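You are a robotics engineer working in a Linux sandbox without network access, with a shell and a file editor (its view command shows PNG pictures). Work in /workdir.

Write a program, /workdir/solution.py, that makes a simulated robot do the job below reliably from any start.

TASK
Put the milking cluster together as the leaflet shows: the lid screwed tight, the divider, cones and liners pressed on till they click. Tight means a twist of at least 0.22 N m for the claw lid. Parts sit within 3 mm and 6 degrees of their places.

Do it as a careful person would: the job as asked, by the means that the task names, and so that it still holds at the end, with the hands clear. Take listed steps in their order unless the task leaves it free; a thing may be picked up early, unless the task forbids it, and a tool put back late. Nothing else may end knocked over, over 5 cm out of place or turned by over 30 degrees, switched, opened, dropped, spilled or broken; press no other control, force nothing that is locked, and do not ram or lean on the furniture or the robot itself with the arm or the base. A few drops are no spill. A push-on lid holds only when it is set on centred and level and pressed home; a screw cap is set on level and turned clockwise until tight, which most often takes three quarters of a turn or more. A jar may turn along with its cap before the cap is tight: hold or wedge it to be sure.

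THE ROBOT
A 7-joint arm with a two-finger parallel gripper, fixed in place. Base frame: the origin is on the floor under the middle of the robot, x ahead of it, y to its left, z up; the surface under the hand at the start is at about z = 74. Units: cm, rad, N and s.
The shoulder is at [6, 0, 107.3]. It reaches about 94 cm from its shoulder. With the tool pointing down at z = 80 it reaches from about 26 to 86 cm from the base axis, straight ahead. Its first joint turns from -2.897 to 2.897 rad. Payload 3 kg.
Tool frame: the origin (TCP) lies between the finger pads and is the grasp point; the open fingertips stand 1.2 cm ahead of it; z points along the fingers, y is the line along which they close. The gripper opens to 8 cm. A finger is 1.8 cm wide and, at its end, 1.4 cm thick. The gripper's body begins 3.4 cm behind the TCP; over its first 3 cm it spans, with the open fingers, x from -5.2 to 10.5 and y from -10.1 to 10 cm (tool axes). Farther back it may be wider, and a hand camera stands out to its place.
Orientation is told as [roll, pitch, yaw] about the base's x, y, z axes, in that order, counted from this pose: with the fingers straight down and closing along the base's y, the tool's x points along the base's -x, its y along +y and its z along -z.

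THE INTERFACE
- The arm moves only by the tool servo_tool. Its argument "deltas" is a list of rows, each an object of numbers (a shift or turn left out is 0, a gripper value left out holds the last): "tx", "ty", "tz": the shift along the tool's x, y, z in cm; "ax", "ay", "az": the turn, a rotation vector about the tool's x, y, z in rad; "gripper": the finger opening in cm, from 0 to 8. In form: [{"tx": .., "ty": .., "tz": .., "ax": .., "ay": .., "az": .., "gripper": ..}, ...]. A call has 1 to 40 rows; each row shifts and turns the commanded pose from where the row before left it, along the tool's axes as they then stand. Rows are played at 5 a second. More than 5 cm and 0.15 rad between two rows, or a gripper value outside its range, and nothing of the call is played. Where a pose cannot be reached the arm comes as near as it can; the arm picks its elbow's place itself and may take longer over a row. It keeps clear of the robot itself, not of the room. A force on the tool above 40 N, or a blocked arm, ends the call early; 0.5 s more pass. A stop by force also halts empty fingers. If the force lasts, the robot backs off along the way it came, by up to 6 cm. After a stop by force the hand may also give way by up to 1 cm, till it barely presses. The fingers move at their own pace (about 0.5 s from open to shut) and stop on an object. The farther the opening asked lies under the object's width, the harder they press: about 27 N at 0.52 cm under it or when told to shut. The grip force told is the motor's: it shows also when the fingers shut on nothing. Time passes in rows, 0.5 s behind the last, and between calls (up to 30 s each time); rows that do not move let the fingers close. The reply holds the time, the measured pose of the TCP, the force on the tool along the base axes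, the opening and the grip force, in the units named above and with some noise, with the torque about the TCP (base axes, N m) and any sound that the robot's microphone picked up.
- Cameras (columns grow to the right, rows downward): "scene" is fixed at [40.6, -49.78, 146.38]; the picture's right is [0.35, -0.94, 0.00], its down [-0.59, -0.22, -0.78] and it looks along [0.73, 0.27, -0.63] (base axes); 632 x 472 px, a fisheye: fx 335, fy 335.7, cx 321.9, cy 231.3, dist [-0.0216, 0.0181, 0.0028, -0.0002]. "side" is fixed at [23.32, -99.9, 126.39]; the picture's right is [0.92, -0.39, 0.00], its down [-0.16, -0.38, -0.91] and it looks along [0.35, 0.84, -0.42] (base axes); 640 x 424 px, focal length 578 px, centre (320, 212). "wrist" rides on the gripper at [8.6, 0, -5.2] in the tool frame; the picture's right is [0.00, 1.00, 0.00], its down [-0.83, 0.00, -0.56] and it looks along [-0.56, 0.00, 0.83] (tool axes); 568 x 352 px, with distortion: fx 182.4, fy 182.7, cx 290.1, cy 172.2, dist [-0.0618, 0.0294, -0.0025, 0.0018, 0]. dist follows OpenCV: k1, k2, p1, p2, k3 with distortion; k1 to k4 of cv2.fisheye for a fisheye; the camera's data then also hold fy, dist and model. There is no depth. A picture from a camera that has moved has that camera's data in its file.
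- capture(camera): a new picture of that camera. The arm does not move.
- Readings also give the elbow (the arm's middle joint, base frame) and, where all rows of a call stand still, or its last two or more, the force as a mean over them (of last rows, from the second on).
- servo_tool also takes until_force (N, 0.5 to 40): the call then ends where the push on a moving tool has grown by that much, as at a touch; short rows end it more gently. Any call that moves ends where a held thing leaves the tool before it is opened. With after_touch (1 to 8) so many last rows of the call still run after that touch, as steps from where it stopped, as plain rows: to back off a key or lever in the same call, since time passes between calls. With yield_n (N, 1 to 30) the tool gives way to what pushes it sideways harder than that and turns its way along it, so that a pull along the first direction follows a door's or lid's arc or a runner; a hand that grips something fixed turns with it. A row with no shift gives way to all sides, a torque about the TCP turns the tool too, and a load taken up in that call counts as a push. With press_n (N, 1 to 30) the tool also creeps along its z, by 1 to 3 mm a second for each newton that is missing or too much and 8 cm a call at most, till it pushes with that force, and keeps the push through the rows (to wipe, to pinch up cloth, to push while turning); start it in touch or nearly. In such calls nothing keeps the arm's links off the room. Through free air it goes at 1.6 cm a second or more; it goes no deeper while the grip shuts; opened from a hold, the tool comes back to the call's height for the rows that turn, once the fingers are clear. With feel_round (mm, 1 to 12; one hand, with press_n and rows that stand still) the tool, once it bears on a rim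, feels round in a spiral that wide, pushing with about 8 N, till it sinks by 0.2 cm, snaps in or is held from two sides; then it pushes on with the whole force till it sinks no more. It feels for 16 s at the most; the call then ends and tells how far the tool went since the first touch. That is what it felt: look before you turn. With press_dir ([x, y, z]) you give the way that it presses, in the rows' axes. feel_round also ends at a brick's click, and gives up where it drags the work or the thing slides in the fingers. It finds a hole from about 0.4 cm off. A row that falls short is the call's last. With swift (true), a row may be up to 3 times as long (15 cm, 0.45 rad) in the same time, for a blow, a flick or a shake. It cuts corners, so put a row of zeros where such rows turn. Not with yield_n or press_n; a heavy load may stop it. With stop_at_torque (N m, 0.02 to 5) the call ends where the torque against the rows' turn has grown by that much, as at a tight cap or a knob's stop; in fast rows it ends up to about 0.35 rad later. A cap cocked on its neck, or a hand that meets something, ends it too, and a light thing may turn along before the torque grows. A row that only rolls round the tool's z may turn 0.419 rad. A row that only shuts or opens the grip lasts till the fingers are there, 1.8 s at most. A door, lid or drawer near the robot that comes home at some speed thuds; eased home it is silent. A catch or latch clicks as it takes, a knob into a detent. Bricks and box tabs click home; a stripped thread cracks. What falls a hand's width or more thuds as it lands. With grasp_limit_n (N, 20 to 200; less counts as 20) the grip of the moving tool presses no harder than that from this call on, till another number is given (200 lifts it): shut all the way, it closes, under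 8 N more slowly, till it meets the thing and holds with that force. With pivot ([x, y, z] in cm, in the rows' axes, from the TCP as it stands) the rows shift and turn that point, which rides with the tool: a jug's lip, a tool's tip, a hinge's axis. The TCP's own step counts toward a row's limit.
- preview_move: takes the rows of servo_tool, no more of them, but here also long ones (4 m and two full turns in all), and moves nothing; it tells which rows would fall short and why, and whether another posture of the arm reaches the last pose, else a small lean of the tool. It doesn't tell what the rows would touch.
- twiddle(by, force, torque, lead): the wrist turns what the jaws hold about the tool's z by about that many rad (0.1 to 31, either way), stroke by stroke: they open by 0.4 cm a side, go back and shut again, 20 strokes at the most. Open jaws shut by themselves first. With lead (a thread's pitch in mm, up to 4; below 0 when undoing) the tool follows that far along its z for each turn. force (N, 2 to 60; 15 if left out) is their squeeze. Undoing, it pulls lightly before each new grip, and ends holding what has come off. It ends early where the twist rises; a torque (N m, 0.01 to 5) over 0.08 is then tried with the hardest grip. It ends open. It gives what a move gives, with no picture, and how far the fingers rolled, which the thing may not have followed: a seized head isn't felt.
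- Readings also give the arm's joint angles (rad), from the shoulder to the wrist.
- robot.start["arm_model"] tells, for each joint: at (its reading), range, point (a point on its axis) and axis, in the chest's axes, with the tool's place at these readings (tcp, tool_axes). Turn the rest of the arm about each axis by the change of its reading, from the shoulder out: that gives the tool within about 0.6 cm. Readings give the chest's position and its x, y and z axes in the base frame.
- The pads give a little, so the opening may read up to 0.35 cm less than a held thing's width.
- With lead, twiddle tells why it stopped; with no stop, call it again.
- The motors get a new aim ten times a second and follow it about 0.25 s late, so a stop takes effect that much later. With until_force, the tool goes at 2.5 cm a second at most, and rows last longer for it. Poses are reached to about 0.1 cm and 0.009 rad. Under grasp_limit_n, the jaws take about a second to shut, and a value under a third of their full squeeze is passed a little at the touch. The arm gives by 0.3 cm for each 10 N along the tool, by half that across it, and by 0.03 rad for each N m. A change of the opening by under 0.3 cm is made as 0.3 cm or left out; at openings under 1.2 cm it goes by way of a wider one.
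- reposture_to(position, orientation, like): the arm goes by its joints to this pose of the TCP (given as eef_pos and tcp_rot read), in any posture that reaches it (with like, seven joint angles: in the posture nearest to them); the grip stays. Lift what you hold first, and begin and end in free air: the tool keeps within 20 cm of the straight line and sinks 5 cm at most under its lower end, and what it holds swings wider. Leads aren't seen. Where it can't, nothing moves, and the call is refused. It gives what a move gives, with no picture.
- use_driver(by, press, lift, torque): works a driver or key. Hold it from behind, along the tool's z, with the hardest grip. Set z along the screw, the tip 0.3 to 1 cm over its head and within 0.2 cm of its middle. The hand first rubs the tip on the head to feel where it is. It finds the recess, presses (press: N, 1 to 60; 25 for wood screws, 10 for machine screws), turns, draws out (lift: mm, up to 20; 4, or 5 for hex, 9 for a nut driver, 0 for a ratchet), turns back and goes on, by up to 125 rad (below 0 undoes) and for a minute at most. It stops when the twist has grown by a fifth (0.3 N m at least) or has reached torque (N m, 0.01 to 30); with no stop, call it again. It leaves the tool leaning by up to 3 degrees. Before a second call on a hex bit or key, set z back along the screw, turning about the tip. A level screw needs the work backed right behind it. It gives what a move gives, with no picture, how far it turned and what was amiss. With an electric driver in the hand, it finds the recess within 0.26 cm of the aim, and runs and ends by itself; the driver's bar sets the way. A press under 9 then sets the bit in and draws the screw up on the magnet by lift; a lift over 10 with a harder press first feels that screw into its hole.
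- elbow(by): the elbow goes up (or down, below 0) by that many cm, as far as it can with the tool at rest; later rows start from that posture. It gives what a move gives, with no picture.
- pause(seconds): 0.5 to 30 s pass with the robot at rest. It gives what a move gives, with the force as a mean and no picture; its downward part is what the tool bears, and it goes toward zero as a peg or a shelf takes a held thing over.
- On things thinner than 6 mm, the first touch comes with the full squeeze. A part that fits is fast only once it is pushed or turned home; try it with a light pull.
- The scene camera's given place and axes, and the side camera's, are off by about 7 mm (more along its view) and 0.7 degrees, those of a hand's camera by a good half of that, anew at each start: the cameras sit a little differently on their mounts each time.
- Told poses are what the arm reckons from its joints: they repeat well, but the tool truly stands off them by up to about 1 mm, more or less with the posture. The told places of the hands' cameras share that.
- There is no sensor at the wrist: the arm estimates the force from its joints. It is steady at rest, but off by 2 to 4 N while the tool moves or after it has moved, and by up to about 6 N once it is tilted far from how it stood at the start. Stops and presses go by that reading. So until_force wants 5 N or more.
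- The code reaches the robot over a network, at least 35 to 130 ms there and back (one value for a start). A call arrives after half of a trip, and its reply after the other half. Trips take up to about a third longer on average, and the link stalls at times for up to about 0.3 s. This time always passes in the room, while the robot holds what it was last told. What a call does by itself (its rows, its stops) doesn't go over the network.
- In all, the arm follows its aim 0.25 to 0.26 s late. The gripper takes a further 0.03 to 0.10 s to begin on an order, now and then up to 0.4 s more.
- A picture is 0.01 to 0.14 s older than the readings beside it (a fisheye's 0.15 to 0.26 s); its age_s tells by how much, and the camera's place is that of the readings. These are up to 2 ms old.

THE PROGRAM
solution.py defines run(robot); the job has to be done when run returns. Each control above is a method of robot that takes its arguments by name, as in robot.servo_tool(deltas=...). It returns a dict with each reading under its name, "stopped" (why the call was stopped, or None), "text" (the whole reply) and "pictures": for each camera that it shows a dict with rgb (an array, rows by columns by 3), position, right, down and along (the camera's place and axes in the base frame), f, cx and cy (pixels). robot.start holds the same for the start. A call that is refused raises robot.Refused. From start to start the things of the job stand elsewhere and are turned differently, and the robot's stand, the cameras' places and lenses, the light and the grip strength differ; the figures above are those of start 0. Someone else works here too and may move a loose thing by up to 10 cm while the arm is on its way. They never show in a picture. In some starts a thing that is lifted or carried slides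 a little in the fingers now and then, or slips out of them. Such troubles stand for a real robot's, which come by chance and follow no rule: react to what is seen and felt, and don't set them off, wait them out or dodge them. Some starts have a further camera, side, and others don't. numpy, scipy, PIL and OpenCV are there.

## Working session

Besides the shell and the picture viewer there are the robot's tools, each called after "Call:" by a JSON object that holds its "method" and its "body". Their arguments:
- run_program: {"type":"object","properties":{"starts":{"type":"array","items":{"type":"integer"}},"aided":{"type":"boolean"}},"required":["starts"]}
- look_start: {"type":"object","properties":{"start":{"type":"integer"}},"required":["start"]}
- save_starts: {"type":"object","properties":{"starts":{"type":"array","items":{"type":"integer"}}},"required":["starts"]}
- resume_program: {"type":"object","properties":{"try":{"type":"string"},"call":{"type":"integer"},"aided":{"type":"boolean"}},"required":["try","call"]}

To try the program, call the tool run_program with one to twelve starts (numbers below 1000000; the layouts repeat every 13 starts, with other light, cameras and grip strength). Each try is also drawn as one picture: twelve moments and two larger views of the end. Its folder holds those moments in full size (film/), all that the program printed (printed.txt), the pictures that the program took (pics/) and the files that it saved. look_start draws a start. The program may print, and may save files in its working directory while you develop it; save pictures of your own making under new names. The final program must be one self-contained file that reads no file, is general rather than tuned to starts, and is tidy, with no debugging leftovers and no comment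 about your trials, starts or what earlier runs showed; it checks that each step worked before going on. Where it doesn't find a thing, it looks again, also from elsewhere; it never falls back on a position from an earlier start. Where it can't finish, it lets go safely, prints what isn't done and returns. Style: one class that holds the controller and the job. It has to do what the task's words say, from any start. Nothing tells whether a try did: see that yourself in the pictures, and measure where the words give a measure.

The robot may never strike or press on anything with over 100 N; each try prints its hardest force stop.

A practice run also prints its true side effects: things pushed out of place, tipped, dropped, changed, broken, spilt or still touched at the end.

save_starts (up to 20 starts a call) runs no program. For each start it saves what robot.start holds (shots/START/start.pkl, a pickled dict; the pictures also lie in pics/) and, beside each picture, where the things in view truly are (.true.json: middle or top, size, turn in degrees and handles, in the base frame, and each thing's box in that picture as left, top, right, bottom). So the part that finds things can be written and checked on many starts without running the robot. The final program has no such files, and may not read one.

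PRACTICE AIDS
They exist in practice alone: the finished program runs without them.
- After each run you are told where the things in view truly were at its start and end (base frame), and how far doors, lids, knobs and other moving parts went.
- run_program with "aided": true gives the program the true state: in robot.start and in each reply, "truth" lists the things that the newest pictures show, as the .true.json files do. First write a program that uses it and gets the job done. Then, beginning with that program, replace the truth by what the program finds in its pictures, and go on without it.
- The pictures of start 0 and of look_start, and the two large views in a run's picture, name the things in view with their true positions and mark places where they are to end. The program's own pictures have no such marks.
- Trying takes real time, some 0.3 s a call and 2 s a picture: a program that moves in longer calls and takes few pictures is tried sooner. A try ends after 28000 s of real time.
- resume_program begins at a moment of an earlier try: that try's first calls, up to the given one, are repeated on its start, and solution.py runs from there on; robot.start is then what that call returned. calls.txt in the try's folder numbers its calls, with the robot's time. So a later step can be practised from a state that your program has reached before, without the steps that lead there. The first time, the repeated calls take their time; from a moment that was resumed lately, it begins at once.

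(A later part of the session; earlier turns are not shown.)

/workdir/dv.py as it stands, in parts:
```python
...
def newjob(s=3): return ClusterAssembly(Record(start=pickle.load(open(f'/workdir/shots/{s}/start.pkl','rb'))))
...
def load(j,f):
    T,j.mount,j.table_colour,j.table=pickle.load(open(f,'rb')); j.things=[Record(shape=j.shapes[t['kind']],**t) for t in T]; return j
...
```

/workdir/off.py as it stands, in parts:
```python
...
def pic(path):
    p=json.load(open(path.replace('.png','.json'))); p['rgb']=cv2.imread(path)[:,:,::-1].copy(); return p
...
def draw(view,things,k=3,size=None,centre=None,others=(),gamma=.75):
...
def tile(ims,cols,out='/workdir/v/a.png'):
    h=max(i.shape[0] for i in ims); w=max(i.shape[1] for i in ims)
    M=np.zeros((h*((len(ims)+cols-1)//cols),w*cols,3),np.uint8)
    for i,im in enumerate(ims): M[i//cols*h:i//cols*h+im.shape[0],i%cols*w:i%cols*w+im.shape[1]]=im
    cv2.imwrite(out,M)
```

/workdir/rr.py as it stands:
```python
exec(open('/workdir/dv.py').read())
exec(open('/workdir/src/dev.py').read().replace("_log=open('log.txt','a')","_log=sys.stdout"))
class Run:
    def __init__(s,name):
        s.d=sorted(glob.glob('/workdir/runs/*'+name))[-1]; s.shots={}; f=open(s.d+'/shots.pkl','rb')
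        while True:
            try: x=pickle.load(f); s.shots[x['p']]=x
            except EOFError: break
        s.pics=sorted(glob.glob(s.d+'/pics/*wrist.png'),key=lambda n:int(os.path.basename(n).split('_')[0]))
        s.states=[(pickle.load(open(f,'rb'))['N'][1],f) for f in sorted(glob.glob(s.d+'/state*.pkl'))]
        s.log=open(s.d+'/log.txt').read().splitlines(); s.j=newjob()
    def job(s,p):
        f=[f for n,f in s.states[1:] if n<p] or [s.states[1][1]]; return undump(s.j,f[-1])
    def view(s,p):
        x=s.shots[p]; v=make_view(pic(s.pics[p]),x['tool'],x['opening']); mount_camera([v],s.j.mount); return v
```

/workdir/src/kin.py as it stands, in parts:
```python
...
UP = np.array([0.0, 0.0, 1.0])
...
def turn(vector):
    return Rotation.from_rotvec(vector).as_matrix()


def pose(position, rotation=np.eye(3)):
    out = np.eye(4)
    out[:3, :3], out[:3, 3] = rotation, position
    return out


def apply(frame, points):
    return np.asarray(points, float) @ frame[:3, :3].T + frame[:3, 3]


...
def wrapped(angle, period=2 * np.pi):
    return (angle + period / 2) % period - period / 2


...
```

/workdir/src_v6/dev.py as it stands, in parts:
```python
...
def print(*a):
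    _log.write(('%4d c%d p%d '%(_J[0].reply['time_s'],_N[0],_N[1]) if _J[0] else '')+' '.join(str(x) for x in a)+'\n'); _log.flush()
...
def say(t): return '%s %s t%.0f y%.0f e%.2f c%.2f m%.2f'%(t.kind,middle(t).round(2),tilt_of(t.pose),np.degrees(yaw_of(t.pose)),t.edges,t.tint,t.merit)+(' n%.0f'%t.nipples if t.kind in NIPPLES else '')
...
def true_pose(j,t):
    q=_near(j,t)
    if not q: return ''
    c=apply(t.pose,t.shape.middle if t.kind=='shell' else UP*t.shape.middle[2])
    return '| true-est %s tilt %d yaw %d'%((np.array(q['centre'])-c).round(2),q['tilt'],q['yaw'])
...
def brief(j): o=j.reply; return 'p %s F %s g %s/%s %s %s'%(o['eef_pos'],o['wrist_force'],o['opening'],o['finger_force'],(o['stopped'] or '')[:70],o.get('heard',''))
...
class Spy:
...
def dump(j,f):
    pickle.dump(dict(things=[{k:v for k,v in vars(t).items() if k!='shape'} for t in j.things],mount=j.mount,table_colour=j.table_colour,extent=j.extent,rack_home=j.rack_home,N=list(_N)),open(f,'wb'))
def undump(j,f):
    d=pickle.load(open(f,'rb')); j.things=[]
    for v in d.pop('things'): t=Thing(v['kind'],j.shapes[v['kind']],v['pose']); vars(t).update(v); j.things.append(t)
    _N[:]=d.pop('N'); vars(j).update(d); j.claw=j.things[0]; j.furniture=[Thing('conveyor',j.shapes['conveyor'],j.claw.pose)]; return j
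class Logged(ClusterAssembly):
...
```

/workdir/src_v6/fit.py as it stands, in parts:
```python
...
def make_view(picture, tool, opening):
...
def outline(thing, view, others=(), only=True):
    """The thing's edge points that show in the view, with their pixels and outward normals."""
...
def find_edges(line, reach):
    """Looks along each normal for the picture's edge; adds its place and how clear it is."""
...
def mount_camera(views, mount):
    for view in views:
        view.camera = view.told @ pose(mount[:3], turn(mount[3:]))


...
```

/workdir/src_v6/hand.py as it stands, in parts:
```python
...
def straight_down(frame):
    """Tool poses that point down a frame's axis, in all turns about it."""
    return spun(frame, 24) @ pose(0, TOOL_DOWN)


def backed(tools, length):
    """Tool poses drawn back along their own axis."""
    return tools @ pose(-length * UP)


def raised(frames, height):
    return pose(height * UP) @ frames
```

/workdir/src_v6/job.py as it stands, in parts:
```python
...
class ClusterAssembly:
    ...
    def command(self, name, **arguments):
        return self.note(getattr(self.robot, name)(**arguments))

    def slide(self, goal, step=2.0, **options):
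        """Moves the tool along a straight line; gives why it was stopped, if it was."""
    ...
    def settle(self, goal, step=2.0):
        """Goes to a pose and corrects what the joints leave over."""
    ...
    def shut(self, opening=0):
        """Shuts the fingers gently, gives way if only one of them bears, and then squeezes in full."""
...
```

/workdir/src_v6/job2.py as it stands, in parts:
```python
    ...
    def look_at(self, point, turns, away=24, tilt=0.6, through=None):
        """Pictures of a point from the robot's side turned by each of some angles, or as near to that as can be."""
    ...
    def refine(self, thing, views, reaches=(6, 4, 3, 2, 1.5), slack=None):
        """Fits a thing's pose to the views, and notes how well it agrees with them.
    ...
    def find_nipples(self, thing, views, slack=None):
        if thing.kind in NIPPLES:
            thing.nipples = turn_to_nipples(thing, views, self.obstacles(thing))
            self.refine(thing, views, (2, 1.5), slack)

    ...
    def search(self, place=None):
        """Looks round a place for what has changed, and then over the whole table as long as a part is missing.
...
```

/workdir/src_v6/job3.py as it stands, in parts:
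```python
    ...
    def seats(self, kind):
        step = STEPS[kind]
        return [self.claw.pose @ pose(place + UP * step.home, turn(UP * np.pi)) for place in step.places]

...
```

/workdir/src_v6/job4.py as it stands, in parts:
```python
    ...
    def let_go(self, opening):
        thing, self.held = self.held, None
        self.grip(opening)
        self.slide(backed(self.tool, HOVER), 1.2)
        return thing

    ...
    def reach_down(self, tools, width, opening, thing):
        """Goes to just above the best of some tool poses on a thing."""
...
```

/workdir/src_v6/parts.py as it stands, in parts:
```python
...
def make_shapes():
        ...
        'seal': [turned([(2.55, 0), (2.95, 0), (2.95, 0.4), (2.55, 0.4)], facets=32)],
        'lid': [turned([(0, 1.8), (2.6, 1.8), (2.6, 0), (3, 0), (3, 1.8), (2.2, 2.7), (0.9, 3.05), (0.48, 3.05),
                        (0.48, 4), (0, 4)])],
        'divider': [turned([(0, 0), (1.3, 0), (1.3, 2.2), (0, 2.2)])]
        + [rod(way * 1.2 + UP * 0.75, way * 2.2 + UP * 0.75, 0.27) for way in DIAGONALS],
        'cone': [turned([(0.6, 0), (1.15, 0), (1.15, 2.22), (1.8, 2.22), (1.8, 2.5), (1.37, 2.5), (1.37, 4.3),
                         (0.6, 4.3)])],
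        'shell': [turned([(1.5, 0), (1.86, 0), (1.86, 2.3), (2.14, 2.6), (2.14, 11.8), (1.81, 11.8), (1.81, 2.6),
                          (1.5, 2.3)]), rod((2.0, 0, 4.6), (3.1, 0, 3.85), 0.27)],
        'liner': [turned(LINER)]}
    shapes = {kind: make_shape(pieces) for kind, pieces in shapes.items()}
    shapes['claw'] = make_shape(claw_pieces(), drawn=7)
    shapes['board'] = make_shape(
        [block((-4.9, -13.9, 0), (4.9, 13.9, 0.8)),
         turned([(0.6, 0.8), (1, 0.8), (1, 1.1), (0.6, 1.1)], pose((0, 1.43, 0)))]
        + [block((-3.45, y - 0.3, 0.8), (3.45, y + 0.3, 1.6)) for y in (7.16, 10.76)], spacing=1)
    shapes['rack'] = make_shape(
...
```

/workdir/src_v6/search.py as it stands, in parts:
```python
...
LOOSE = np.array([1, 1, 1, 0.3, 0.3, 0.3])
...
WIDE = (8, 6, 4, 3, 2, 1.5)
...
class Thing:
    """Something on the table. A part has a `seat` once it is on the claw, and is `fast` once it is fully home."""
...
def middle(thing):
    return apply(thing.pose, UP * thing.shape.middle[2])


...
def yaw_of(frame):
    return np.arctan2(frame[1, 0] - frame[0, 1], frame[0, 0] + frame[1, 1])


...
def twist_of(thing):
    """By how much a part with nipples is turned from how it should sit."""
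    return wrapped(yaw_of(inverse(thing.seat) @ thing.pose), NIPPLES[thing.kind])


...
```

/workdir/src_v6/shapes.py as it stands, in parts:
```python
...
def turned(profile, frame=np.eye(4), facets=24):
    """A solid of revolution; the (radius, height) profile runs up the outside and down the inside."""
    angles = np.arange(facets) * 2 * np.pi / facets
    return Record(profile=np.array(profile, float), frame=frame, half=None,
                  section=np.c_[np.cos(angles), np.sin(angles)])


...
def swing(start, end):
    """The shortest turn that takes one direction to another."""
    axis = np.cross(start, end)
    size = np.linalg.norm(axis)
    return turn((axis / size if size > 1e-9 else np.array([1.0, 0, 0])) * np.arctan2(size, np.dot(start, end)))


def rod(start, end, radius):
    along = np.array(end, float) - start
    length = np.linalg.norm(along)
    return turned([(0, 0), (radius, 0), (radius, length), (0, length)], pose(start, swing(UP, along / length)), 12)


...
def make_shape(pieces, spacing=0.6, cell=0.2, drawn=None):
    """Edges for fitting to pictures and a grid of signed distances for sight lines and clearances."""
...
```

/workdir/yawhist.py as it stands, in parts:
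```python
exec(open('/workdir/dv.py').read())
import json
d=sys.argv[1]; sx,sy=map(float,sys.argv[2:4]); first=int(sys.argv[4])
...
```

```bash
cd /workdir && sed -i "s#^import json#say=lambda t:''#" yawhist.py && python yawhist.py runs/047_start152 73.4 13.4 70 2>&1 | cut -c1-140 | head -60
```

```text
  found 
[66.99  7.02 76.8 ] -0.01683466911672277 [ 0.42 -0.36 -0.52 -0.    0.   -0.  ] 165
94 965_wrist.png cam [-4. -6. 19.] e0.64 off [-0.09 -0.04] yaw -1.0 n9
95 969_wrist.png cam [-16.   7.  17.] e0.71 off [-0.1   0.01] yaw -5.5 n13
96 974_wrist.png cam [-13. -12.  17.] e0.76 off [-0.09 -0.02] yaw 9.0 n6
97 993_wrist.png cam [-2. -9. 17.] e0.79 off [-0.08 -0.09] yaw 3.0 n8
98 998_wrist.png cam [-16.   7.  17.] e0.59 off [-0.18  0.14] yaw -2.0 n16
99 1004_wrist.png cam [-13. -12.  17.] e0.75 off [-0.04 -0.02] yaw 12.0 n4
100 1010_wrist.png cam [-2. 12. 17.] e0.77 off [-0.02  0.08] yaw 1.0 n12
101 1015_wrist.png cam [-12.  -2.  17.] e0.80 off [-0.05  0.01] yaw 0.5 n8
102 1020_wrist.png cam [  2. -12.  17.] e0.78 off [-0.03 -0.08] yaw 5.0 n10
103 1043_wrist.png cam [ 2. -9. 17.] e0.77 off [-0.07 -0.02] yaw -2.0 n8
104 1049_wrist.png cam [-16.   7.  17.] e0.66 off [-0.17  0.14] yaw -4.5 n17
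105 1054_wrist.png cam [-13. -13.  17.] e0.80 off [-0.06  0.03] yaw 7.5 n6
106 1074_wrist.png cam [-2. -9. 17.] e0.81 off [-0.11 -0.06] yaw 5.0 n5
107 1079_wrist.png cam [-16.   7.  17.] e0.69 off [-0.19  0.06] yaw -1.5 n15
108 1084_wrist.png cam [-13. -13.  17.] e0.80 off [-0.08  0.02] yaw 11.5 n6
109 1090_wrist.png cam [-2. 12. 17.] e0.77 off [-0.07  0.12] yaw 1.0 n9
110 1095_wrist.png cam [-12.  -2.  17.] e0.79 off [-0.13  0.01] yaw 2.0 n9
111 1100_wrist.png cam [  2. -12.  17.] e0.77 off [-0.1  -0.07] yaw 0.5 n8
114 1132_wrist.png cam [-8. -8. 14.] e0.74 off [-0.13  0.02] yaw 3.5 n6
115 1151_wrist.png cam [-8. -8. 17.] e0.81 off [-0.15  0.01] yaw 3.5 n8
116 1154_wrist.png cam [-14.  -3.  17.] e0.76 off [-0.13  0.06] yaw 0.0 n12
119 1171_wrist.png cam [-12. -13.  17.] e0.73 off [-0.13  0.01] yaw 11.0 n5
120 1176_wrist.png cam [ -0. -24.  17.] e0.50 off [-0.01 -0.37] yaw 1.5 n13
121 1195_wrist.png cam [ -0. -22.  17.] e0.50 off [-0.03 -0.23] yaw 4.5 n14
122 1201_wrist.png cam [-14.  -3.  17.] e0.76 off [-0.15  0.07] yaw 0.0 n14
125 1217_wrist.png cam [-12. -13.  17.] e0.74 off [-0.14  0.03] yaw 5.0 n5
126 1222_wrist.png cam [ -0. -24.  17.] e0.55 off [-0.02 -0.39] yaw 1.0 n13
129 1261_wrist.png cam [-20.   7.   9.] e0.55 off [-0.28  0.14] yaw 0.0 n19
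130 1280_wrist.png cam [-23.   9.  13.] e0.60 off [-0.16  0.08] yaw 0.5 n20
133 1294_wrist.png cam [-15.  12.  17.] e0.53 off [-0.1   0.12] yaw -0.5 n13
135 1305_wrist.png cam [-10. -12.  17.] e0.78 off [-0.12 -0.05] yaw 5.0 n7
142 1371_wrist.png cam [-12.  -1.  17.] e0.62 off [-0.14  0.04] yaw 0.0 n8
145 1387_wrist.png cam [-10.  11.   6.] e0.70 off [-0.1   0.01] yaw 1.0 n9
146 1391_wrist.png cam [-11.   8.   3.] e0.62 off [-0.13  0.03] yaw 1.5 n8
148 1424_wrist.png cam [ -8. -14.  15.] e0.58 off [-0.05 -0.07] yaw 2.0 n7
158 1550_wrist.png cam [-24. -10.   4.] e0.76 off [-0.1  0. ] yaw 5.5 n10
```

```bash
cd /workdir && sed -n 20,40p off.py | cut -c1-220; ls -d runs/03[5-9]* runs/04[0-4]* | tr '\n' ' '; grep -h "inspect shell" runs/040*/log.txt | cut -c1-170 | head -8
```

```text
        im=cv2.warpAffine(im,np.array([[1.,0,-x0],[0,1,-y0]]),(size,size))
    else: x0=y0=0
    im=cv2.resize(im,None,fx=k,fy=k,interpolation=cv2.INTER_CUBIC)
    for t in things:
        l=outline(t,view,[o for o in (*things,*others) if o is not t])
        for p,r in zip(l.pixels,l.rim):
            q=((p-(x0,y0)+.5)*k-.5)
            cv2.circle(im,(int(q[0]*16),int(q[1]*16)),16 if k>1.4 else 8,(0,0,255) if r else (0,255,0),-1,cv2.LINE_AA,4)
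    return im
def tile(ims,cols,out='/workdir/v/a.png'):
    h=max(i.shape[0] for i in ims); w=max(i.shape[1] for i in ims)
    M=np.zeros((h*((len(ims)+cols-1)//cols),w*cols,3),np.uint8)
    for i,im in enumerate(ims): M[i//cols*h:i//cols*h+im.shape[0],i%cols*w:i%cols*w+im.shape[1]]=im
    cv2.imwrite(out,M)
runs/035_start102 runs/035_start105 runs/035_start106 runs/036_start102 runs/037_start106 runs/038_start106 runs/039_start102 runs/039_start105 runs/039_start106 runs/040_start107 runs/040_start108 runs/040_start109 runs/040_start110 runs/040_start111 runs/040_start112 runs/040_start113 runs/041_start114 runs/041_start115 runs/041_start116 runs/041_start117 runs/041_start118 runs/041_start119 runs/042_start115 runs/042_start118 runs/042_start120 runs/042_start121 runs/042_start122 runs/042_start123 runs/043_start118 runs/044_start123  879 c651 p73   inspect shell [73.4   8.49 86.44] t0 y-177 e0.89 c0.89 m0.96 n27 [-0.    0.06  0.04] | true-est [ 0.05 -0.06 -0.04] tilt 0 yaw -86
 898 c667 p76   inspect shell [73.41  8.5  86.41] t0 y-176 e0.83 c0.83 m0.96 n54 [0.01 0.06 0.01] | true-est [ 0.04 -0.06 -0.01] tilt 0 yaw -86
 935 c696 p79   inspect shell [73.35  8.49 86.4 ] t0 y-178 e0.84 c0.84 m0.96 n23 [-0.06  0.05  0.  ] | true-est [ 0.01 -0.07 -0.  ] tilt 0 yaw -91
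 954 c712 p82   inspect shell [73.35  8.5  86.39] t0 y178 e0.84 c0.84 m0.96 n55 [-0.05  0.06 -0.01] | true-est [ 0.   -0.12  0.01] tilt 0 yaw -91
 993 c743 p85   inspect shell [73.4   8.43 86.43] t0 y178 e0.85 c0.85 m0.96 n24 [0.   0.   0.03] | true-est [ 0.05 -0.06 -0.03] tilt 0 yaw -89
1012 c759 p88   inspect shell [73.41  8.46 86.41] t0 y178 e0.81 c0.81 m0.96 n53 [0.01 0.02 0.01] | true-est [ 0.04 -0.07 -0.01] tilt 0 yaw -89
1088 c819 p94   inspect shell [73.38 -4.39 86.43] t0 y173 e0.85 c0.85 m1.12 n25 [-0.02 -0.02  0.03] | true-est [-0.03 -0.08 -0.03] tilt 0 yaw -95
1108 c835 p97   inspect shell [73.38 -4.39 86.4 ] t0 y173 e0.80 c0.80 m1.12 n49 [-0.02 -0.03  0.  ] | true-est [-0.03 -0.07 -0.  ] tilt 0 yaw -95
```

```bash
cd /workdir && cat > nipdata.py <<'E'
exec(open('/workdir/rr.py').read())
import re
D=[]
for name in sorted(glob.glob('/workdir/runs/04[012]_start*')):
    try: R=Run(os.path.basename(name))
    except Exception as e: continue
    L=[l for l in R.log if 'inspect shell' in l and 'true-est' in l]
    P=[int(re.search(r' p(\d+)',l).group(1)) for l in L]; C=[int(re.search(r' c(\d+)',l).group(1)) for l in L]
    for k,l in enumerate(L):
        p=P[k]; second=k and P[k-1]==p-3 and C[k]-C[k-1]<24
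        if k+1<len(L) and P[k+1]==p+3 and C[k+1]-C[k]<24 and not second: continue
        j=R.job(p); n=6 if second else 3
        m=np.array(re.search(r'shell \[([^\]]*)\]',l).group(1).split(),float); yaw=int(re.search(r'yaw (-?\d+)',l).group(1)); est=int(re.search(r' y(-?\d+) ',l).group(1))
        seat=min(j.seats('shell'),key=lambda s:np.linalg.norm(s[:2,3]-m[:2]))
        if np.linalg.norm(seat[:2,3]-m[:2])>.5 or abs(yaw+90)>25: continue
        others=[(t.kind,t.pose) for t in j.things if t.kind=='claw' or t.seat is not None and not (t.kind=='shell' and np.allclose(t.seat,seat))]
        D.append(dict(run=os.path.basename(name),p=p,n=n,seat=seat,m=m,yaw=yaw+90,est=wrapped(est-180,360),others=others,mount=j.mount,col=j.table_colour,
            shots=[(R.pics[q],R.shots[q]['tool'],R.shots[q]['opening']) for q in range(p-n+1,p+1)]))
pickle.dump(D,open('/workdir/v/nip.pkl','wb'))
e=np.array([d['est']-d['yaw'] for d in D]); sys.stdout.write('%d mean %.2f sd %.2f %s\n'%(len(D),e.mean(),e.std(),np.unique(e,return_counts=True)))
for n in (3,6): x=np.array([d['est']-d['yaw'] for d in D if d['n']==n]); sys.stdout.write('%d: %d %.2f %.2f\n'%(n,len(x),x.mean(),x.std()))
E
python nipdata.py; cat > nipshow.py <<'E'
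exec(open('/workdir/dv.py').read())
D=pickle.load(open('/workdir/v/nip.pkl','rb')); j=newjob(); ims=[]
def views(d):
    V=[make_view(pic(f),T,o) for f,T,o in d['shots']]; mount_camera(V,d['mount']); return V
for d in [d for d in D if d['n']==6][2::9][:3]:
    t=Thing('shell',j.shapes['shell'],pose((*d['m'][:2],d['seat'][2,3]),turn(UP*np.radians(180+d['yaw']))))
    for v in views(d):
        c=apply(t.pose,(2.5,0,4.2)); ims.append(np.vstack([draw(v,[],7,30,c),draw(v,[t],7,30,c)]))
tile(ims,6)
E
python nipshow.py
```

```text
210 mean -1.13 sd 1.47 (array([-5., -4., -3., -2., -1.,  0.,  1.,  2.]), array([ 6, 12, 12, 43, 64, 54, 12,  7]))
3: 56 -0.71 1.32
6: 154 -1.29 1.50
```

View /workdir/v/a.png

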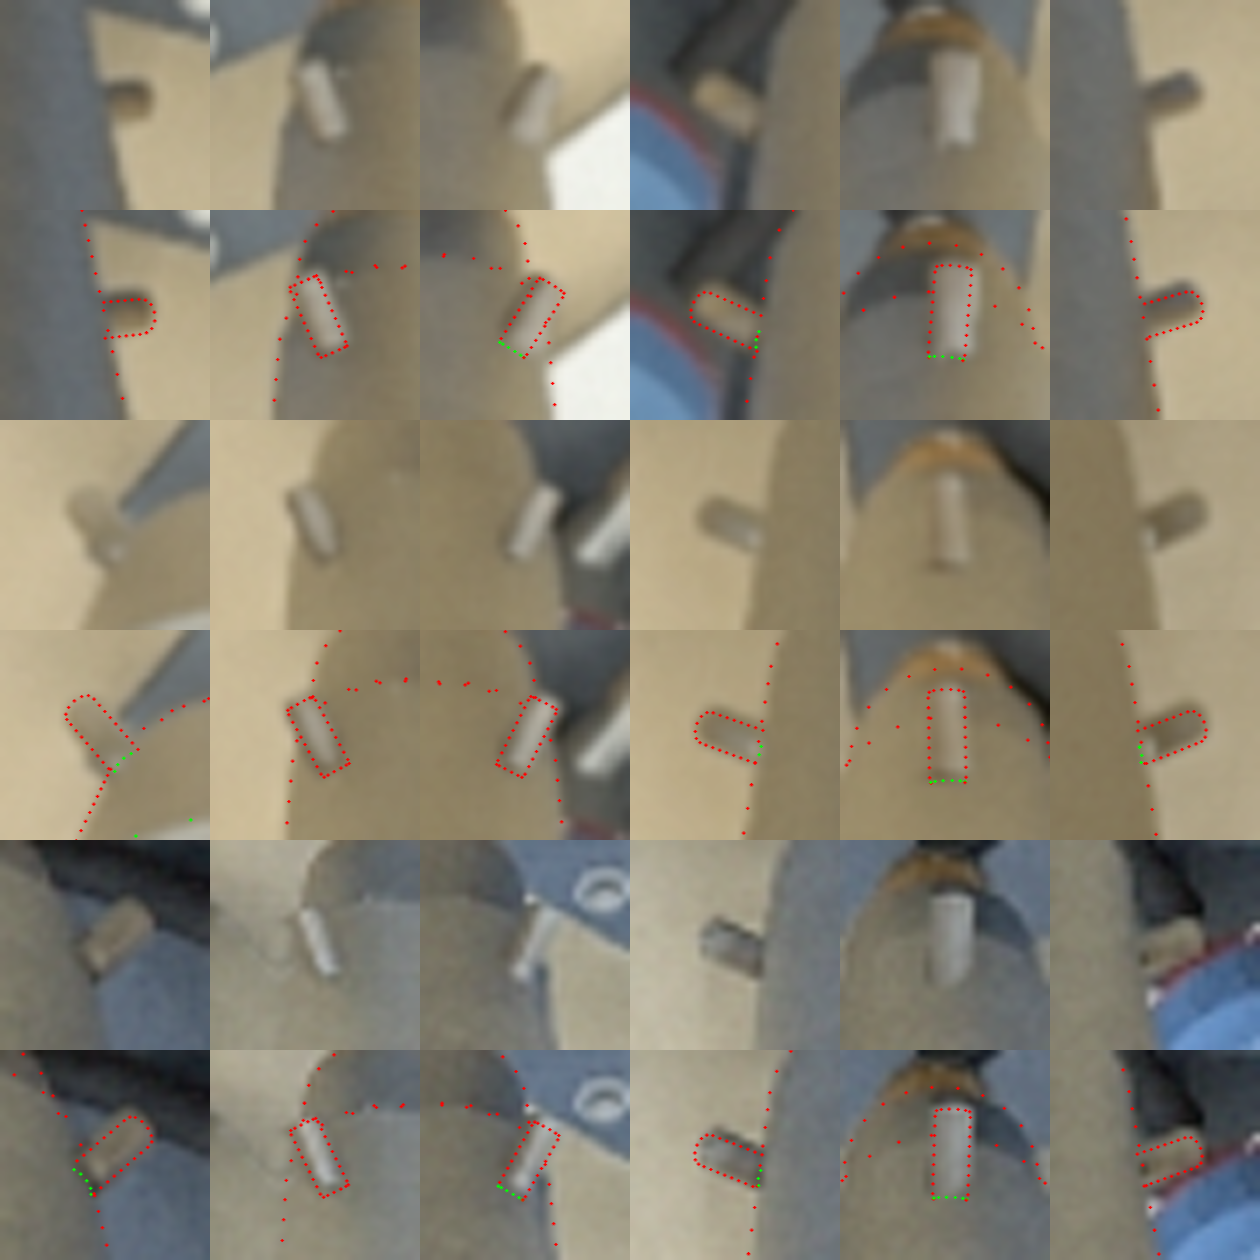

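```bash
cd /workdir && nproc && cat > nipfit.py <<'E'
import os; os.environ['OMP_NUM_THREADS']='1'
exec(open('/workdir/dv.py').read())
from scipy.optimize import least_squares
D=pickle.load(open('/workdir/v/nip.pkl','rb')); j=newjob()
def views(d):
    V=[make_view(pic(f),T,o) for f,T,o in d['shots']]; mount_camera(V,d['mount']); return V
BODY=[(1.5, 0), (1.86, 0), (1.86, 2.3), (2.14, 2.6), (2.14, 11.8), (1.81, 11.8), (1.81, 2.6),(1.5, 2.3)]
def shell(x): return make_shape([turned(BODY),rod((2.0,0,x[0]),(x[1],0,x[2]),x[3])])
def prep(d):
    V=views(d); j.table_colour=d['col']; j.things=[Thing(k,j.shapes[k],p) for k,p in d['others']]
    t=Thing('shell',j.shapes['shell'],pose(d['seat'][:3,3],turn(UP*np.radians(180+d['yaw']))))
    j.refine(t,V,WIDE,LOOSE)
    t.pose=pose(t.pose[:3,3],swing(UP,t.pose[:3,2])@turn(UP*np.radians(180+d['yaw'])))
    return t,V,list(j.things)
if __name__=='__main__':
    S=[prep(d) for d in D[::3]]
    def score(x):
        sh=shell(x); a=b=0
        for t,V,O in S:
            t.shape=sh
            for v in V:
                L=find_edges(outline(t,v,O,sh.piece>0),2); a+=(L.clear*np.exp(-(L.shift/.7)**2))[L.rim].sum(); b+=L.rim.sum()
        return a/b
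    x=np.array([4.6,3.1,3.85,.27]); best=score(x); print(x,best,flush=True)
    for step in (.16,.08,.04,.04):
        for dvec in ([1,0,1,0],[1,0,0,0],[0,0,1,0],[0,1,-.68,0],[0,1,0,0],[0,0,0,.3]):
            for sg in (-1,1):
                moved=False
                while True:
                    y=x+sg*step*np.array(dvec); s=score(y)
                    if s<=best: break
                    x,best,moved=y,s,True
                if moved: break
        print(step,x.round(3).tolist(),round(best,4),flush=True)
E
timeout 560 python nipfit.py
```

```text
2
[4.6  3.1  3.85 0.27] 0.37582813135141513
0.16 [4.44, 3.1, 3.69, 0.318] 0.526
0.08 [4.44, 3.1, 3.69, 0.318] 0.526
0.04 [4.44, 3.06, 3.717, 0.33] 0.5287
0.04 [4.48, 3.06, 3.677, 0.318] 0.5388
```

```bash
cd /workdir && cat > nipeval.py <<'E'
src=open('/workdir/nipfit.py').read(); exec(src[:src.index("if __name__")])
x=eval(sys.argv[1]); j.shapes['shell']=shell(x); out=[]
rng=np.random.default_rng(0)
for d in D:
    V=views(d); j.table_colour=d['col']; j.things=[Thing(k,j.shapes[k],p) for k,p in d['others']]; row=[]
    for W in ([V[:3],V] if d['n']==6 else [V]):
        t=Thing('shell',j.shapes['shell'],pose(d['seat'][:3,3],turn(UP*np.radians(180+rng.normal(0,2)))))
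        j.refine(t,W,WIDE,LOOSE); j.find_nipples(t,W,LOOSE)
        out.append((d['run'],d['p'],len(W),wrapped(np.degrees(yaw_of(t.pose))-180-d['yaw'],360),t.nipples,*d['m'][:2]))
pickle.dump(out,open('/workdir/v/nipout%s.pkl'%sys.argv[2],'wb'))
for n in (3,6):
    e=np.array([o[3] for o in out if o[2]==n]); s=np.array([o[4] for o in out if o[2]==n])
    print(x,n,len(e),'mean %.2f sd %.2f'%(e.mean(),e.std()),'pct',np.percentile(e,[0,2,10,90,98,100]).round(1),'n',np.percentile(s,[0,10,50,90]).round())
E
(python nipeval.py "[4.6,3.1,3.85,.27]" a & python nipeval.py "[4.48,3.06,3.68,.32]" b; wait)
```

```text
[4.6, 3.1, 3.85, 0.27] 3 210 mean -1.06 sd 2.42 pct [-13.5  -5.2  -3.8   1.6   2.8  11.2] n [ 3. 17. 26. 35.]
[4.6, 3.1, 3.85, 0.27] 6 154 mean -1.20 sd 1.67 pct [-5.3 -4.8 -3.7  0.4  1.5  7.5] n [23. 38. 48. 58.]
[4.48, 3.06, 3.68, 0.32] 3 210 mean 0.10 sd 0.86 pct [-3.9 -1.6 -1.   1.   1.7  3.9] n [ 7. 26. 39. 52.]
[4.48, 3.06, 3.68, 0.32] 6 154 mean 0.10 sd 0.61 pct [-1.8 -1.1 -0.7  0.8  1.2  1.9] n [30. 59. 79. 97.]
```

```bash
cd /workdir && python - <<'E'
import pickle,numpy as np
o=pickle.load(open('v/nipoutb.pkl','rb'))
e=np.array([x[3] for x in o if x[2]==3]); s=np.array([x[4] for x in o if x[2]==3])
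for a,b in ((0,20),(20,30),(30,35),(35,40),(40,45),(45,99)):
    m=(s>=a)&(s<b); print(a,b,m.sum(),e[m].std().round(2),np.abs(e[m]).max().round(1))
E
sed -i 's/rod((2.0, 0, 4.6), (3.1, 0, 3.85), 0.27)/rod((2.0, 0, 4.48), (3.06, 0, 3.68), 0.32)/' src/parts.py; python yawhist.py runs/047_start152 73.4 13.4 94 2>&1 | cut -c1-140 | head -44
```

```text
0 20 10 2.1 3.9
20 30 28 0.76 1.9
30 35 37 0.98 2.6
35 40 37 0.73 1.3
40 45 37 0.77 1.6
45 99 61 0.47 1.3
  found 
[66.99  7.02 76.8 ] -0.01683466911672277 [ 0.42 -0.36 -0.52 -0.    0.   -0.  ] 165
94 965_wrist.png cam [-4. -6. 19.] e0.63 off [-0.09 -0.03] yaw -1.0 n12
95 969_wrist.png cam [-16.   7.  17.] e0.67 off [-0.16  0.05] yaw -3.5 n22
96 974_wrist.png cam [-13. -13.  17.] e0.76 off [-0.08 -0.01] yaw 8.5 n9
97 993_wrist.png cam [-2. -9. 17.] e0.79 off [-0.08 -0.09] yaw 1.0 n8
98 998_wrist.png cam [-16.   7.  17.] e0.77 off [-0.08  0.07] yaw -0.5 n19
99 1004_wrist.png cam [-13. -12.  17.] e0.77 off [-0.06 -0.03] yaw 11.0 n6
100 1010_wrist.png cam [-2. 12. 17.] e0.75 off [-0.02  0.05] yaw 2.5 n16
101 1015_wrist.png cam [-12.  -2.  17.] e0.79 off [-0.06  0.  ] yaw 0.5 n14
102 1020_wrist.png cam [  2. -12.  17.] e0.78 off [-0.03 -0.08] yaw 2.5 n14
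103 1043_wrist.png cam [ 2. -9. 17.] e0.77 off [-0.07 -0.02] yaw -3.5 n9
104 1049_wrist.png cam [-16.   7.  17.] e0.68 off [-0.16  0.14] yaw -3.0 n23
105 1054_wrist.png cam [-13. -13.  17.] e0.80 off [-0.04  0.04] yaw 6.5 n8
106 1074_wrist.png cam [-2. -9. 17.] e0.80 off [-0.11 -0.07] yaw 3.0 n6
107 1079_wrist.png cam [-16.   7.  17.] e0.74 off [-0.11 -0.01] yaw 1.0 n17
108 1084_wrist.png cam [-13. -13.  17.] e0.77 off [-0.1  0. ] yaw 10.0 n9
109 1090_wrist.png cam [-2. 12. 17.] e0.74 off [-0.08  0.08] yaw 3.0 n16
110 1095_wrist.png cam [-12.  -2.  17.] e0.81 off [-0.12 -0.  ] yaw 1.5 n16
111 1100_wrist.png cam [  2. -12.  17.] e0.78 off [-0.11 -0.07] yaw 2.5 n12
114 1132_wrist.png cam [-8. -8. 14.] e0.77 off [-0.13  0.01] yaw 2.5 n13
115 1151_wrist.png cam [-8. -8. 17.] e0.76 off [-0.15  0.01] yaw 2.5 n13
116 1154_wrist.png cam [-14.  -3.  17.] e0.75 off [-0.15  0.05] yaw 0.5 n14
119 1171_wrist.png cam [-12. -13.  17.] e0.77 off [-0.16 -0.02] yaw 2.5 n7
120 1176_wrist.png cam [ -0. -25.  17.] e0.56 off [-0.05 -0.01] yaw 3.5 n13
121 1195_wrist.png cam [ -0. -22.  17.] e0.55 off [-0.06 -0.15] yaw 3.0 n15
122 1201_wrist.png cam [-14.  -3.  17.] e0.77 off [-0.14  0.06] yaw 1.0 n14
125 1217_wrist.png cam [-12. -13.  17.] e0.74 off [-0.15  0.01] yaw 3.5 n10
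126 1222_wrist.png cam [ -0. -25.  17.] e0.58 off [-0.06 -0.  ] yaw 3.0 n13
129 1261_wrist.png cam [-21.   7.   9.] e0.55 off [-0.15  0.08] yaw 0.5 n23
130 1280_wrist.png cam [-23.   9.  13.] e0.66 off [-0.05  0.02] yaw 1.0 n27
133 1294_wrist.png cam [-15.  12.  17.] e0.58 off [-0.09  0.09] yaw 1.5 n15
134 1300_wrist.png cam [-25.  -2.  17.] e0.61 off [0.23 0.05] yaw 8.5 n5
135 1305_wrist.png cam [-10. -12.  17.] e0.81 off [-0.12 -0.07] yaw 2.0 n12
142 1371_wrist.png cam [-12.  -1.  17.] e0.66 off [-0.13  0.03] yaw 2.0 n12
145 1387_wrist.png cam [-10.  11.   6.] e0.59 off [-0.2   0.14] yaw 5.0 n20
146 1391_wrist.png cam [-11.   8.   3.] e0.55 off [-0.08  0.04] yaw 6.5 n9
148 1424_wrist.png cam [ -8. -14.  15.] e0.58 off [-0.06 -0.05] yaw 6.5 n12
158 1550_wrist.png cam [-24. -10.   4.] e0.75 off [-0.08  0.01] yaw 5.5 n8
```

```bash
cd /workdir && cat > yawdrift.py <<'E'
import pickle,glob,re,os,numpy as np
ch=[]
for d in sorted(glob.glob('runs/04[012]_start*')):
    S=[]; f=open(d+'/shots.pkl','rb')
    while True:
        try: S.append(pickle.load(f))
        except EOFError: break
    log=open(d+'/log.txt').read().splitlines(); last={}
    for l in log:
        if 'inspect shell' in l:
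            m=np.array(re.search(r'shell \[([^\]]*)\]',l).group(1).split(),float); last[(round(m[0]/6.4),round((m[1]+.4)/5))]=(int(re.search(r' p(\d+)',l).group(1)),m)
    for p,m in last.values():
        h=[]
        for x in S:
            if x['p']>=p and x['truth']:
                for q in x['truth']:
                    if q['name'].endswith('shell') and np.linalg.norm(np.array(q['centre'])-m)<1:
                        if not h or h[-1][1]!=q['yaw']: h.append((x['p'],q['yaw']))
        if h:
            ch.append(h[-1][1]-h[0][1])
            if abs(ch[-1])>=2: print(d[5:],m[:2].round(),h)
print(np.unique(ch,return_counts=True))
E
python yawdrift.py | cut -c1-200
```

```text
040_start108 [73. 13.] [(76, -90.0), (116, -93.0)]
040_start110 [60.  1.] [(116, -89.0), (138, -91.0)]
(array([-3., -2., -1.,  0.,  1.]), array([ 1,  1, 11, 40, 10]))
```

```bash
cd /workdir && grep -n " p11[2-8] " runs/040_start108/log.txt | cut -c1-170 | head -30; grep -n " p13[4-9] " runs/040_start110/log.txt | cut -c1-170 | head -24
```

```text
303:1315 c977 p112   inspect shell [60.51  0.53 86.34] t0 y180 e0.71 c0.71 m1.01 n49 [-0.02 -0.03 -0.06] | true-est [0.04 0.07 0.07] tilt 0 yaw -90
304:1315 c977 p112 plan liner [ 69.9  -20.18  76.13] t77 y-140 e0.72 c0.85 m1.11 seat cost 1.0 w5.4 d0.0 lean32 tilt45 []
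305:1332 c984 p113   track liner [ 70.   -20.23  76.13] t77 y-140 e0.68 c0.96 m1.11 shift 0.12 turn 0.3 | true-est [-0.    0.03 -0.03] tilt 77 yaw 134
306:1337 c988 p114   track liner [ 69.91 -20.29  76.13] t77 y-140 e0.77 c0.98 m1.11 shift 0.11 turn 0.1 | true-est [ 0.09  0.09 -0.03] tilt 77 yaw 134
307:1343 c992 p114     shut [-0.15  0.14  0.08] p [67.27, -22.38, 76.97] F [-1.9, 1.5, -0.1] g 4.29/11.9  
308:1344 c993 p114   gripped p [67.3, -22.38, 76.97] F [-1.2, 2.0, 0.1] g 3.68/32.6  
309:1346 c994 p114   lifted [0. 0. 8.] p [67.26, -22.33, 84.89] F [-1.1, 1.2, -0.7] g 3.65/32.2  
310:1356 c1003 p115   hold liner e0.56 [ 0.01 -0.08  0.24] across 0.12 1.0 | true-est [ 0.05 -0.07 -0.27] tilt 1 yaw -46
311:1363 c1006 p115   lowered 0.04 p [73.28, 13.31, 96.84] F [-0.9, 3.7, 0.6] g 5.37/35.3   | true-est [ 0.19 -0.12 -0.29] tilt 3 yaw -47
312:1367 c1010 p116   inspect liner [73.63 13.43 90.04] t1 y15 e0.91 c0.98 m1.11 [ 0.3   0.07 -0.11] | true-est [-0.33 -0.13  0.26] tilt 0 yaw -47
313:1376 c1015 p116     push [0. 0. 0.] p [73.34, 13.37, 97.03] F [0.5, 1.2, 1.8] g 2.38/0.0  
314:1377 c1016 p116     push [-0.38 -0.34 -0.23] p [73.33, 13.38, 96.75] F [0.1, 0.9, 1.5] g 2.38/0.1  
315:1379 c1017 p116     push [ 0.02 -0.04 -0.33] p [73.33, 13.38, 96.53] F [0.5, 1.2, 1.4] g 2.38/0.0  
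316:1380 c1018 p116     push [-0.38  0.66 -0.63] p [73.35, 13.39, 96.33] F [0.1, 1.9, 1.1] g 2.38/0.1  
317:1381 c1019 p116     push [-0.08  1.46  4.07] p [73.34, 13.37, 96.31] F [0.4, 2.7, 5.8] g 2.38/0.0  
318:1382 c1020 p116     push [-1.68  0.96  7.67] p [73.43, 13.4, 96.3] F [-1.2, 2.2, 9.4] g 2.38/0.1  
319:1383 c1021 p116     push [-0.88  1.36 10.37] p [73.42, 13.38, 96.29] F [-0.4, 2.6, 12.1] g 2.38/0.0  
320:1384 c1022 p116     push [-2.78  0.76 15.57] p [73.45, 13.42, 96.28] F [-2.3, 2.0, 17.3] g 2.38/0.1  
321:1385 c1023 p116     push [-2.28  0.96 17.17] p [73.46, 13.41, 96.21] F [-1.8, 2.2, 18.9] g 2.41/1.3  snap
322:1386 c1024 p116   pressed 0.02 True
323:1390 c1027 p117   inspect liner [73.41 13.62 89.78] t2 y15 e0.90 c0.97 m1.11 [ 0.08  0.26 -0.37] | true-est [-0.01 -0.32  0.42] tilt 0 yaw -47
324:1390 c1027 p117 plan liner [51.11 37.08 76.12] t77 y-141 e0.77 c0.74 m1.13 seat cost 1.2 w5.4 d0.0 lean64 tilt16 []
325:1401 c1032 p118   track liner [51.1  37.07 76.12] t77 y-141 e0.78 c0.78 m1.13 shift 0.01 turn -0.0 | true-est [ 0.1   0.13 -0.02] tilt 77 yaw 81
384:1676 c1201 p134 plan liner [ 86.03 -36.64  76.12] t77 y-105 e0.93 c0.99 m1.23 seat cost 5.3 w5.4 d0.7 lean-96 tilt35 []
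385:1686 c1206 p135   track liner [ 86.05 -36.51  76.12] t77 y-105 e0.75 c0.99 m1.23 shift 0.14 turn -0.2 | true-est [ 0.05  0.01 -0.02] tilt 77 yaw 56
386:1692 c1211 p136   track liner [ 86.04 -36.5   76.12] t77 y-105 e0.84 c0.99 m1.23 shift 0.01 turn 0.1 | true-est [ 0.06  0.   -0.02] tilt 77 yaw 56
387:1704 c1220 p136     shut [ 0.09 -2.18 -0.04] p [84.84, -39.6, 77.29] F [-1.4, -1.1, 1.7] g 3.87/18.9  
388:1705 c1221 p136   gripped p [84.84, -39.6, 77.27] F [-0.2, -1.4, 0.1] g 3.52/38.9  
389:1710 c1224 p136   lifted [-3.5   6.06  8.  ] p [81.3, -33.57, 85.26] F [1.8, -1.9, -3.5] g 3.52/37.4  
390:1725 c1235 p137   hold liner e0.61 [-0.05  0.01  0.01] across 0.01 3.0 | true-est [ 0.06 -0.17 -0.15] tilt 1 yaw -141
391:1734 c1241 p137   lowered -0.03 p [60.35, -0.23, 96.74] F [-4.1, -3.8, -4.0] g 5.29/41.1   | true-est [ 0.06  0.42 -0.12] tilt 5 yaw -139
392:1739 c1245 p138   inspect liner [60.57  0.61 90.19] t1 y-105 e0.83 c0.99 m1.23 [0.07 0.09 0.04] | true-est [ 0.03 -0.01  0.11] tilt 0 yaw -133
393:1752 c1254 p138     push [0. 0. 0.] p [60.51, 0.52, 96.95] F [-1.7, -2.8, -2.0] g 2.39/0.1  
394:1754 c1255 p138     push [ 0.2  -0.03  0.33] p [60.48, 0.45, 96.74] F [-1.6, -2.8, -1.5] g 2.39/0.0  
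395:1755 c1256 p138     push [0.1  0.37 0.33] p [60.39, 0.47, 96.51] F [-1.7, -2.4, -1.5] g 2.39/0.1  
396:1757 c1257 p138     push [-0.7   0.17  3.03] p [60.42, 0.48, 96.4] F [-2.5, -2.6, 1.2] g 2.39/0.0  
397:1758 c1258 p138     push [-1.4   0.37  6.83] p [60.46, 0.48, 96.39] F [-3.2, -2.4, 5.0] g 2.39/0.5  
398:1759 c1259 p138     push [-2.4  -0.33 12.73] p [60.5, 0.5, 96.36] F [-4.2, -3.1, 10.9] g 2.39/0.6  
399:1760 c1260 p138     push [-2.6  -0.53 16.33] p [60.49, 0.51, 96.35] F [-4.4, -3.3, 14.5] g 2.39/0.2  
400:1761 c1261 p138     push [-5.2   0.67 20.13] p [60.5, 0.47, 96.27] F [-7.0, -2.1, 18.3] g 2.44/2.3  snap
401:1762 c1262 p138   pressed 0.07 True
402:1765 c1265 p139   inspect liner [60.61  0.37 90.18] t3 y-105 e0.89 c0.99 m1.23 [ 0.11 -0.14  0.03] | true-est [-0.01  0.23  0.02] tilt 0 yaw -133
403:1765 c1265 p139 rack [ 62.95 -22.63  74.  ] [ 77.89 -22.6   74.  ]
404:1778 c1273 p139     shut [ 2.8  -0.54 -0.03] p [63.02, -22.63, 82.13] F [-0.1, -1.5, 0.0] g 7.0/20.2  
405:1779 c1274 p139   gripped p [62.96, -22.6, 82.13] F [0.7, -2.2, -1.6] g 6.98/41.0  
406:1785 c1277 p139   slid p [67.82, -22.59, 83.24] F [-10.4, 1.2, 21.7] g 0.0/29.1  
```

```bash
cd /workdir && cat src/resume.py; ls runs/046_start133/state* | tail -3; tail -4 runs/046_start133/log.txt | cut -c1-150; tail -3 runs/046_start133/calls.txt
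```

```text
def run(robot):
    st=pickle.load(open('/workdir/shots/3/start.pkl','rb')); robot.start['arm_model']=st['arm_model']
    if 'chest position' not in robot.start: robot.start['chest position']=st['chest position']
    j=Logged(Spy(robot)); _J[0]=j; undump(j,'/workdir/runs/042_start118/state0932.pkl' if robot.start['time_s']<1800 else '/workdir/runs/042_start123/state1387.pkl'); j.unsettled=True; _N[:]=[0,0]
    try: j.run()
    except Exception: print(traceback.format_exc())
_adv=Logged.advance
def advance(s):
    if _N[0]>420: return False
    return _adv(s)
Logged.advance=advance
runs/046_start133/state1114.pkl
runs/046_start133/state1157.pkl
runs/046_start133/state1178.pkl
1560 c1175 p122   pressed 0.02 True
1564 c1178 p123   inspect liner [60.19 -4.3  90.06] t4 y90 e0.92 c0.94 m1.30 [-0.28  0.03 -0.09] 
1568 c1179 p123 The cluster is assembled.
1568 c1179 p123 END 1568.1
1177 1564.1 s pause
1178 1564.1 s capture
1179 1568.1 s servo_tool
```

```bash
cd /workdir && cat > src/exp_turn.py <<'E'
def run(robot):
    st=pickle.load(open('/workdir/shots/3/start.pkl','rb')); robot.start['arm_model']=st['arm_model']
    if 'chest position' not in robot.start: robot.start['chest position']=st['chest position']
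    j=Logged(Spy(robot)); _J[0]=j; undump(j,'/workdir/runs/046_start133/state1178.pkl'); _N[:]=[0,0]
    def show():
        for q in j.robot.last_truth or []:
            if q['name'].split()[-1] in ('shell','liner'): print('   T',q['name'][-5:],q['centre'],q['yaw'],q['tilt'])
    try:
        for shell in [t for t in j.things if t.kind=='shell']:
            views=j.look_at(middle(shell),(-.6,0,.6),20,.9,shell); j.refine(shell,views,WIDE,LOOSE); j.find_nipples(shell,views,LOOSE)
            print('shell',say(shell),np.degrees(twist_of(shell)),true_pose(j,shell)); shell.pose=pose(shell.seat[:3,3],turn(UP*yaw_of(shell.pose)))
        show()
        for liner,angle in zip([t for t in j.things if t.kind=='liner'][:2],(.12,-.12)):
            tool=j.reach_down(straight_down(raised(liner.seat,8.9)),5.4,7.4,liner)
            j.settle(backed(tool,3)); j.settle(tool,.3); j.shut(4.6); print(brief(j),j.reply['moment'])
            for k in range(1,4):
                j.slide(tool@pose(0,turn(UP*angle*k/3))); j.command('pause',seconds=.5); print(brief(j),j.reply['moment'])
            j.let_go(7.4); j.look_at(middle(j.claw),(0,),35,.7); print('turned',say(liner),angle); show()
    except Exception: print(traceback.format_exc())
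E
./build.sh src/dev.py src/exp_turn.py
```

```text
(no output)
```

Call:
{"method": "resume_program", "body": {"try": "046_start133", "call": 1179, "aided": true}}

```text
start 133: the program ran to its end; ended at 1634 s after 47 calls; force stops 0; side effects: none; picture: runs/048_start133/film.png
truly, at the start (base frame, cm): valve ball middle [53.3, 46.2, 75.0], turned -71.0 degrees; claw seal middle [77.7, 39.3, 75.8], turned -92.0 degrees; teat cup shell middle [75.4, -49.7, 79.9], turned 105.0 degrees; teat cup shell middle [54.3, -11.0, 79.9], turned 165.0 degrees; teat cup shell middle [54.3, -26.1, 79.9], turned 85.0 degrees; teat cup shell middle [62.6, -44.2, 79.9], turned -3.0 degrees; claw lid middle [79.1, 20.1, 76.8], turned 15.0 degrees; air divider middle [81.4, 4.1, 75.1], turned 51.0 degrees; amber sight cone middle [60.5, 25.0, 76.1], turned -52.0 degrees; teat cup liner middle [64.7, 23.7, 76.1], turned 153.0 degrees; amber sight cone middle [54.9, 53.4, 76.1], turned 117.0 degrees; teat cup liner middle [79.4, -8.8, 76.1], turned -153.0 degrees; amber sight cone middle [80.4, 11.3, 76.1], turned 79.0 degrees; teat cup liner middle [70.2, -24.6, 76.3], turned -19.0 degrees; amber sight cone middle [67.3, 34.5, 76.1], turned -91.0 degrees; teat cup liner middle [66.8, -34.9, 76.1], turned -169.0 degrees
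truly, at the end (base frame, cm): valve ball middle [67.1, 2.0, 77.2], turned -113.0 degrees; claw seal middle [67.1, 2.0, 78.7], turned -70.0 degrees; teat cup shell middle [60.1, -4.4, 86.4], turned -83.0 degrees; teat cup shell middle [72.8, 8.3, 86.4], turned -94.0 degrees; teat cup shell middle [72.8, -4.4, 86.4], turned -88.0 degrees; teat cup shell middle [60.1, 8.4, 86.4], turned -89.0 degrees; claw lid middle [67.0, 2.0, 80.9], turned -151.0 degrees; air divider middle [67.0, 2.0, 83.0], turned 92.0 degrees; amber sight cone middle [73.4, -4.4, 80.2], turned -107.0 degrees; teat cup liner middle [73.4, 8.3, 90.2], turned -146.0 degrees; amber sight cone middle [60.6, -4.4, 80.2], turned 69.0 degrees; teat cup liner middle [60.6, 8.4, 90.2], turned -82.0 degrees; amber sight cone middle [73.4, 8.4, 80.2], turned 57.0 degrees; teat cup liner middle [73.4, -4.4, 90.2], turned -107.0 degrees; amber sight cone middle [60.6, 8.4, 80.2], turned -87.0 degrees; teat cup liner middle [60.7, -4.4, 90.2], turned -68.0 degrees
```

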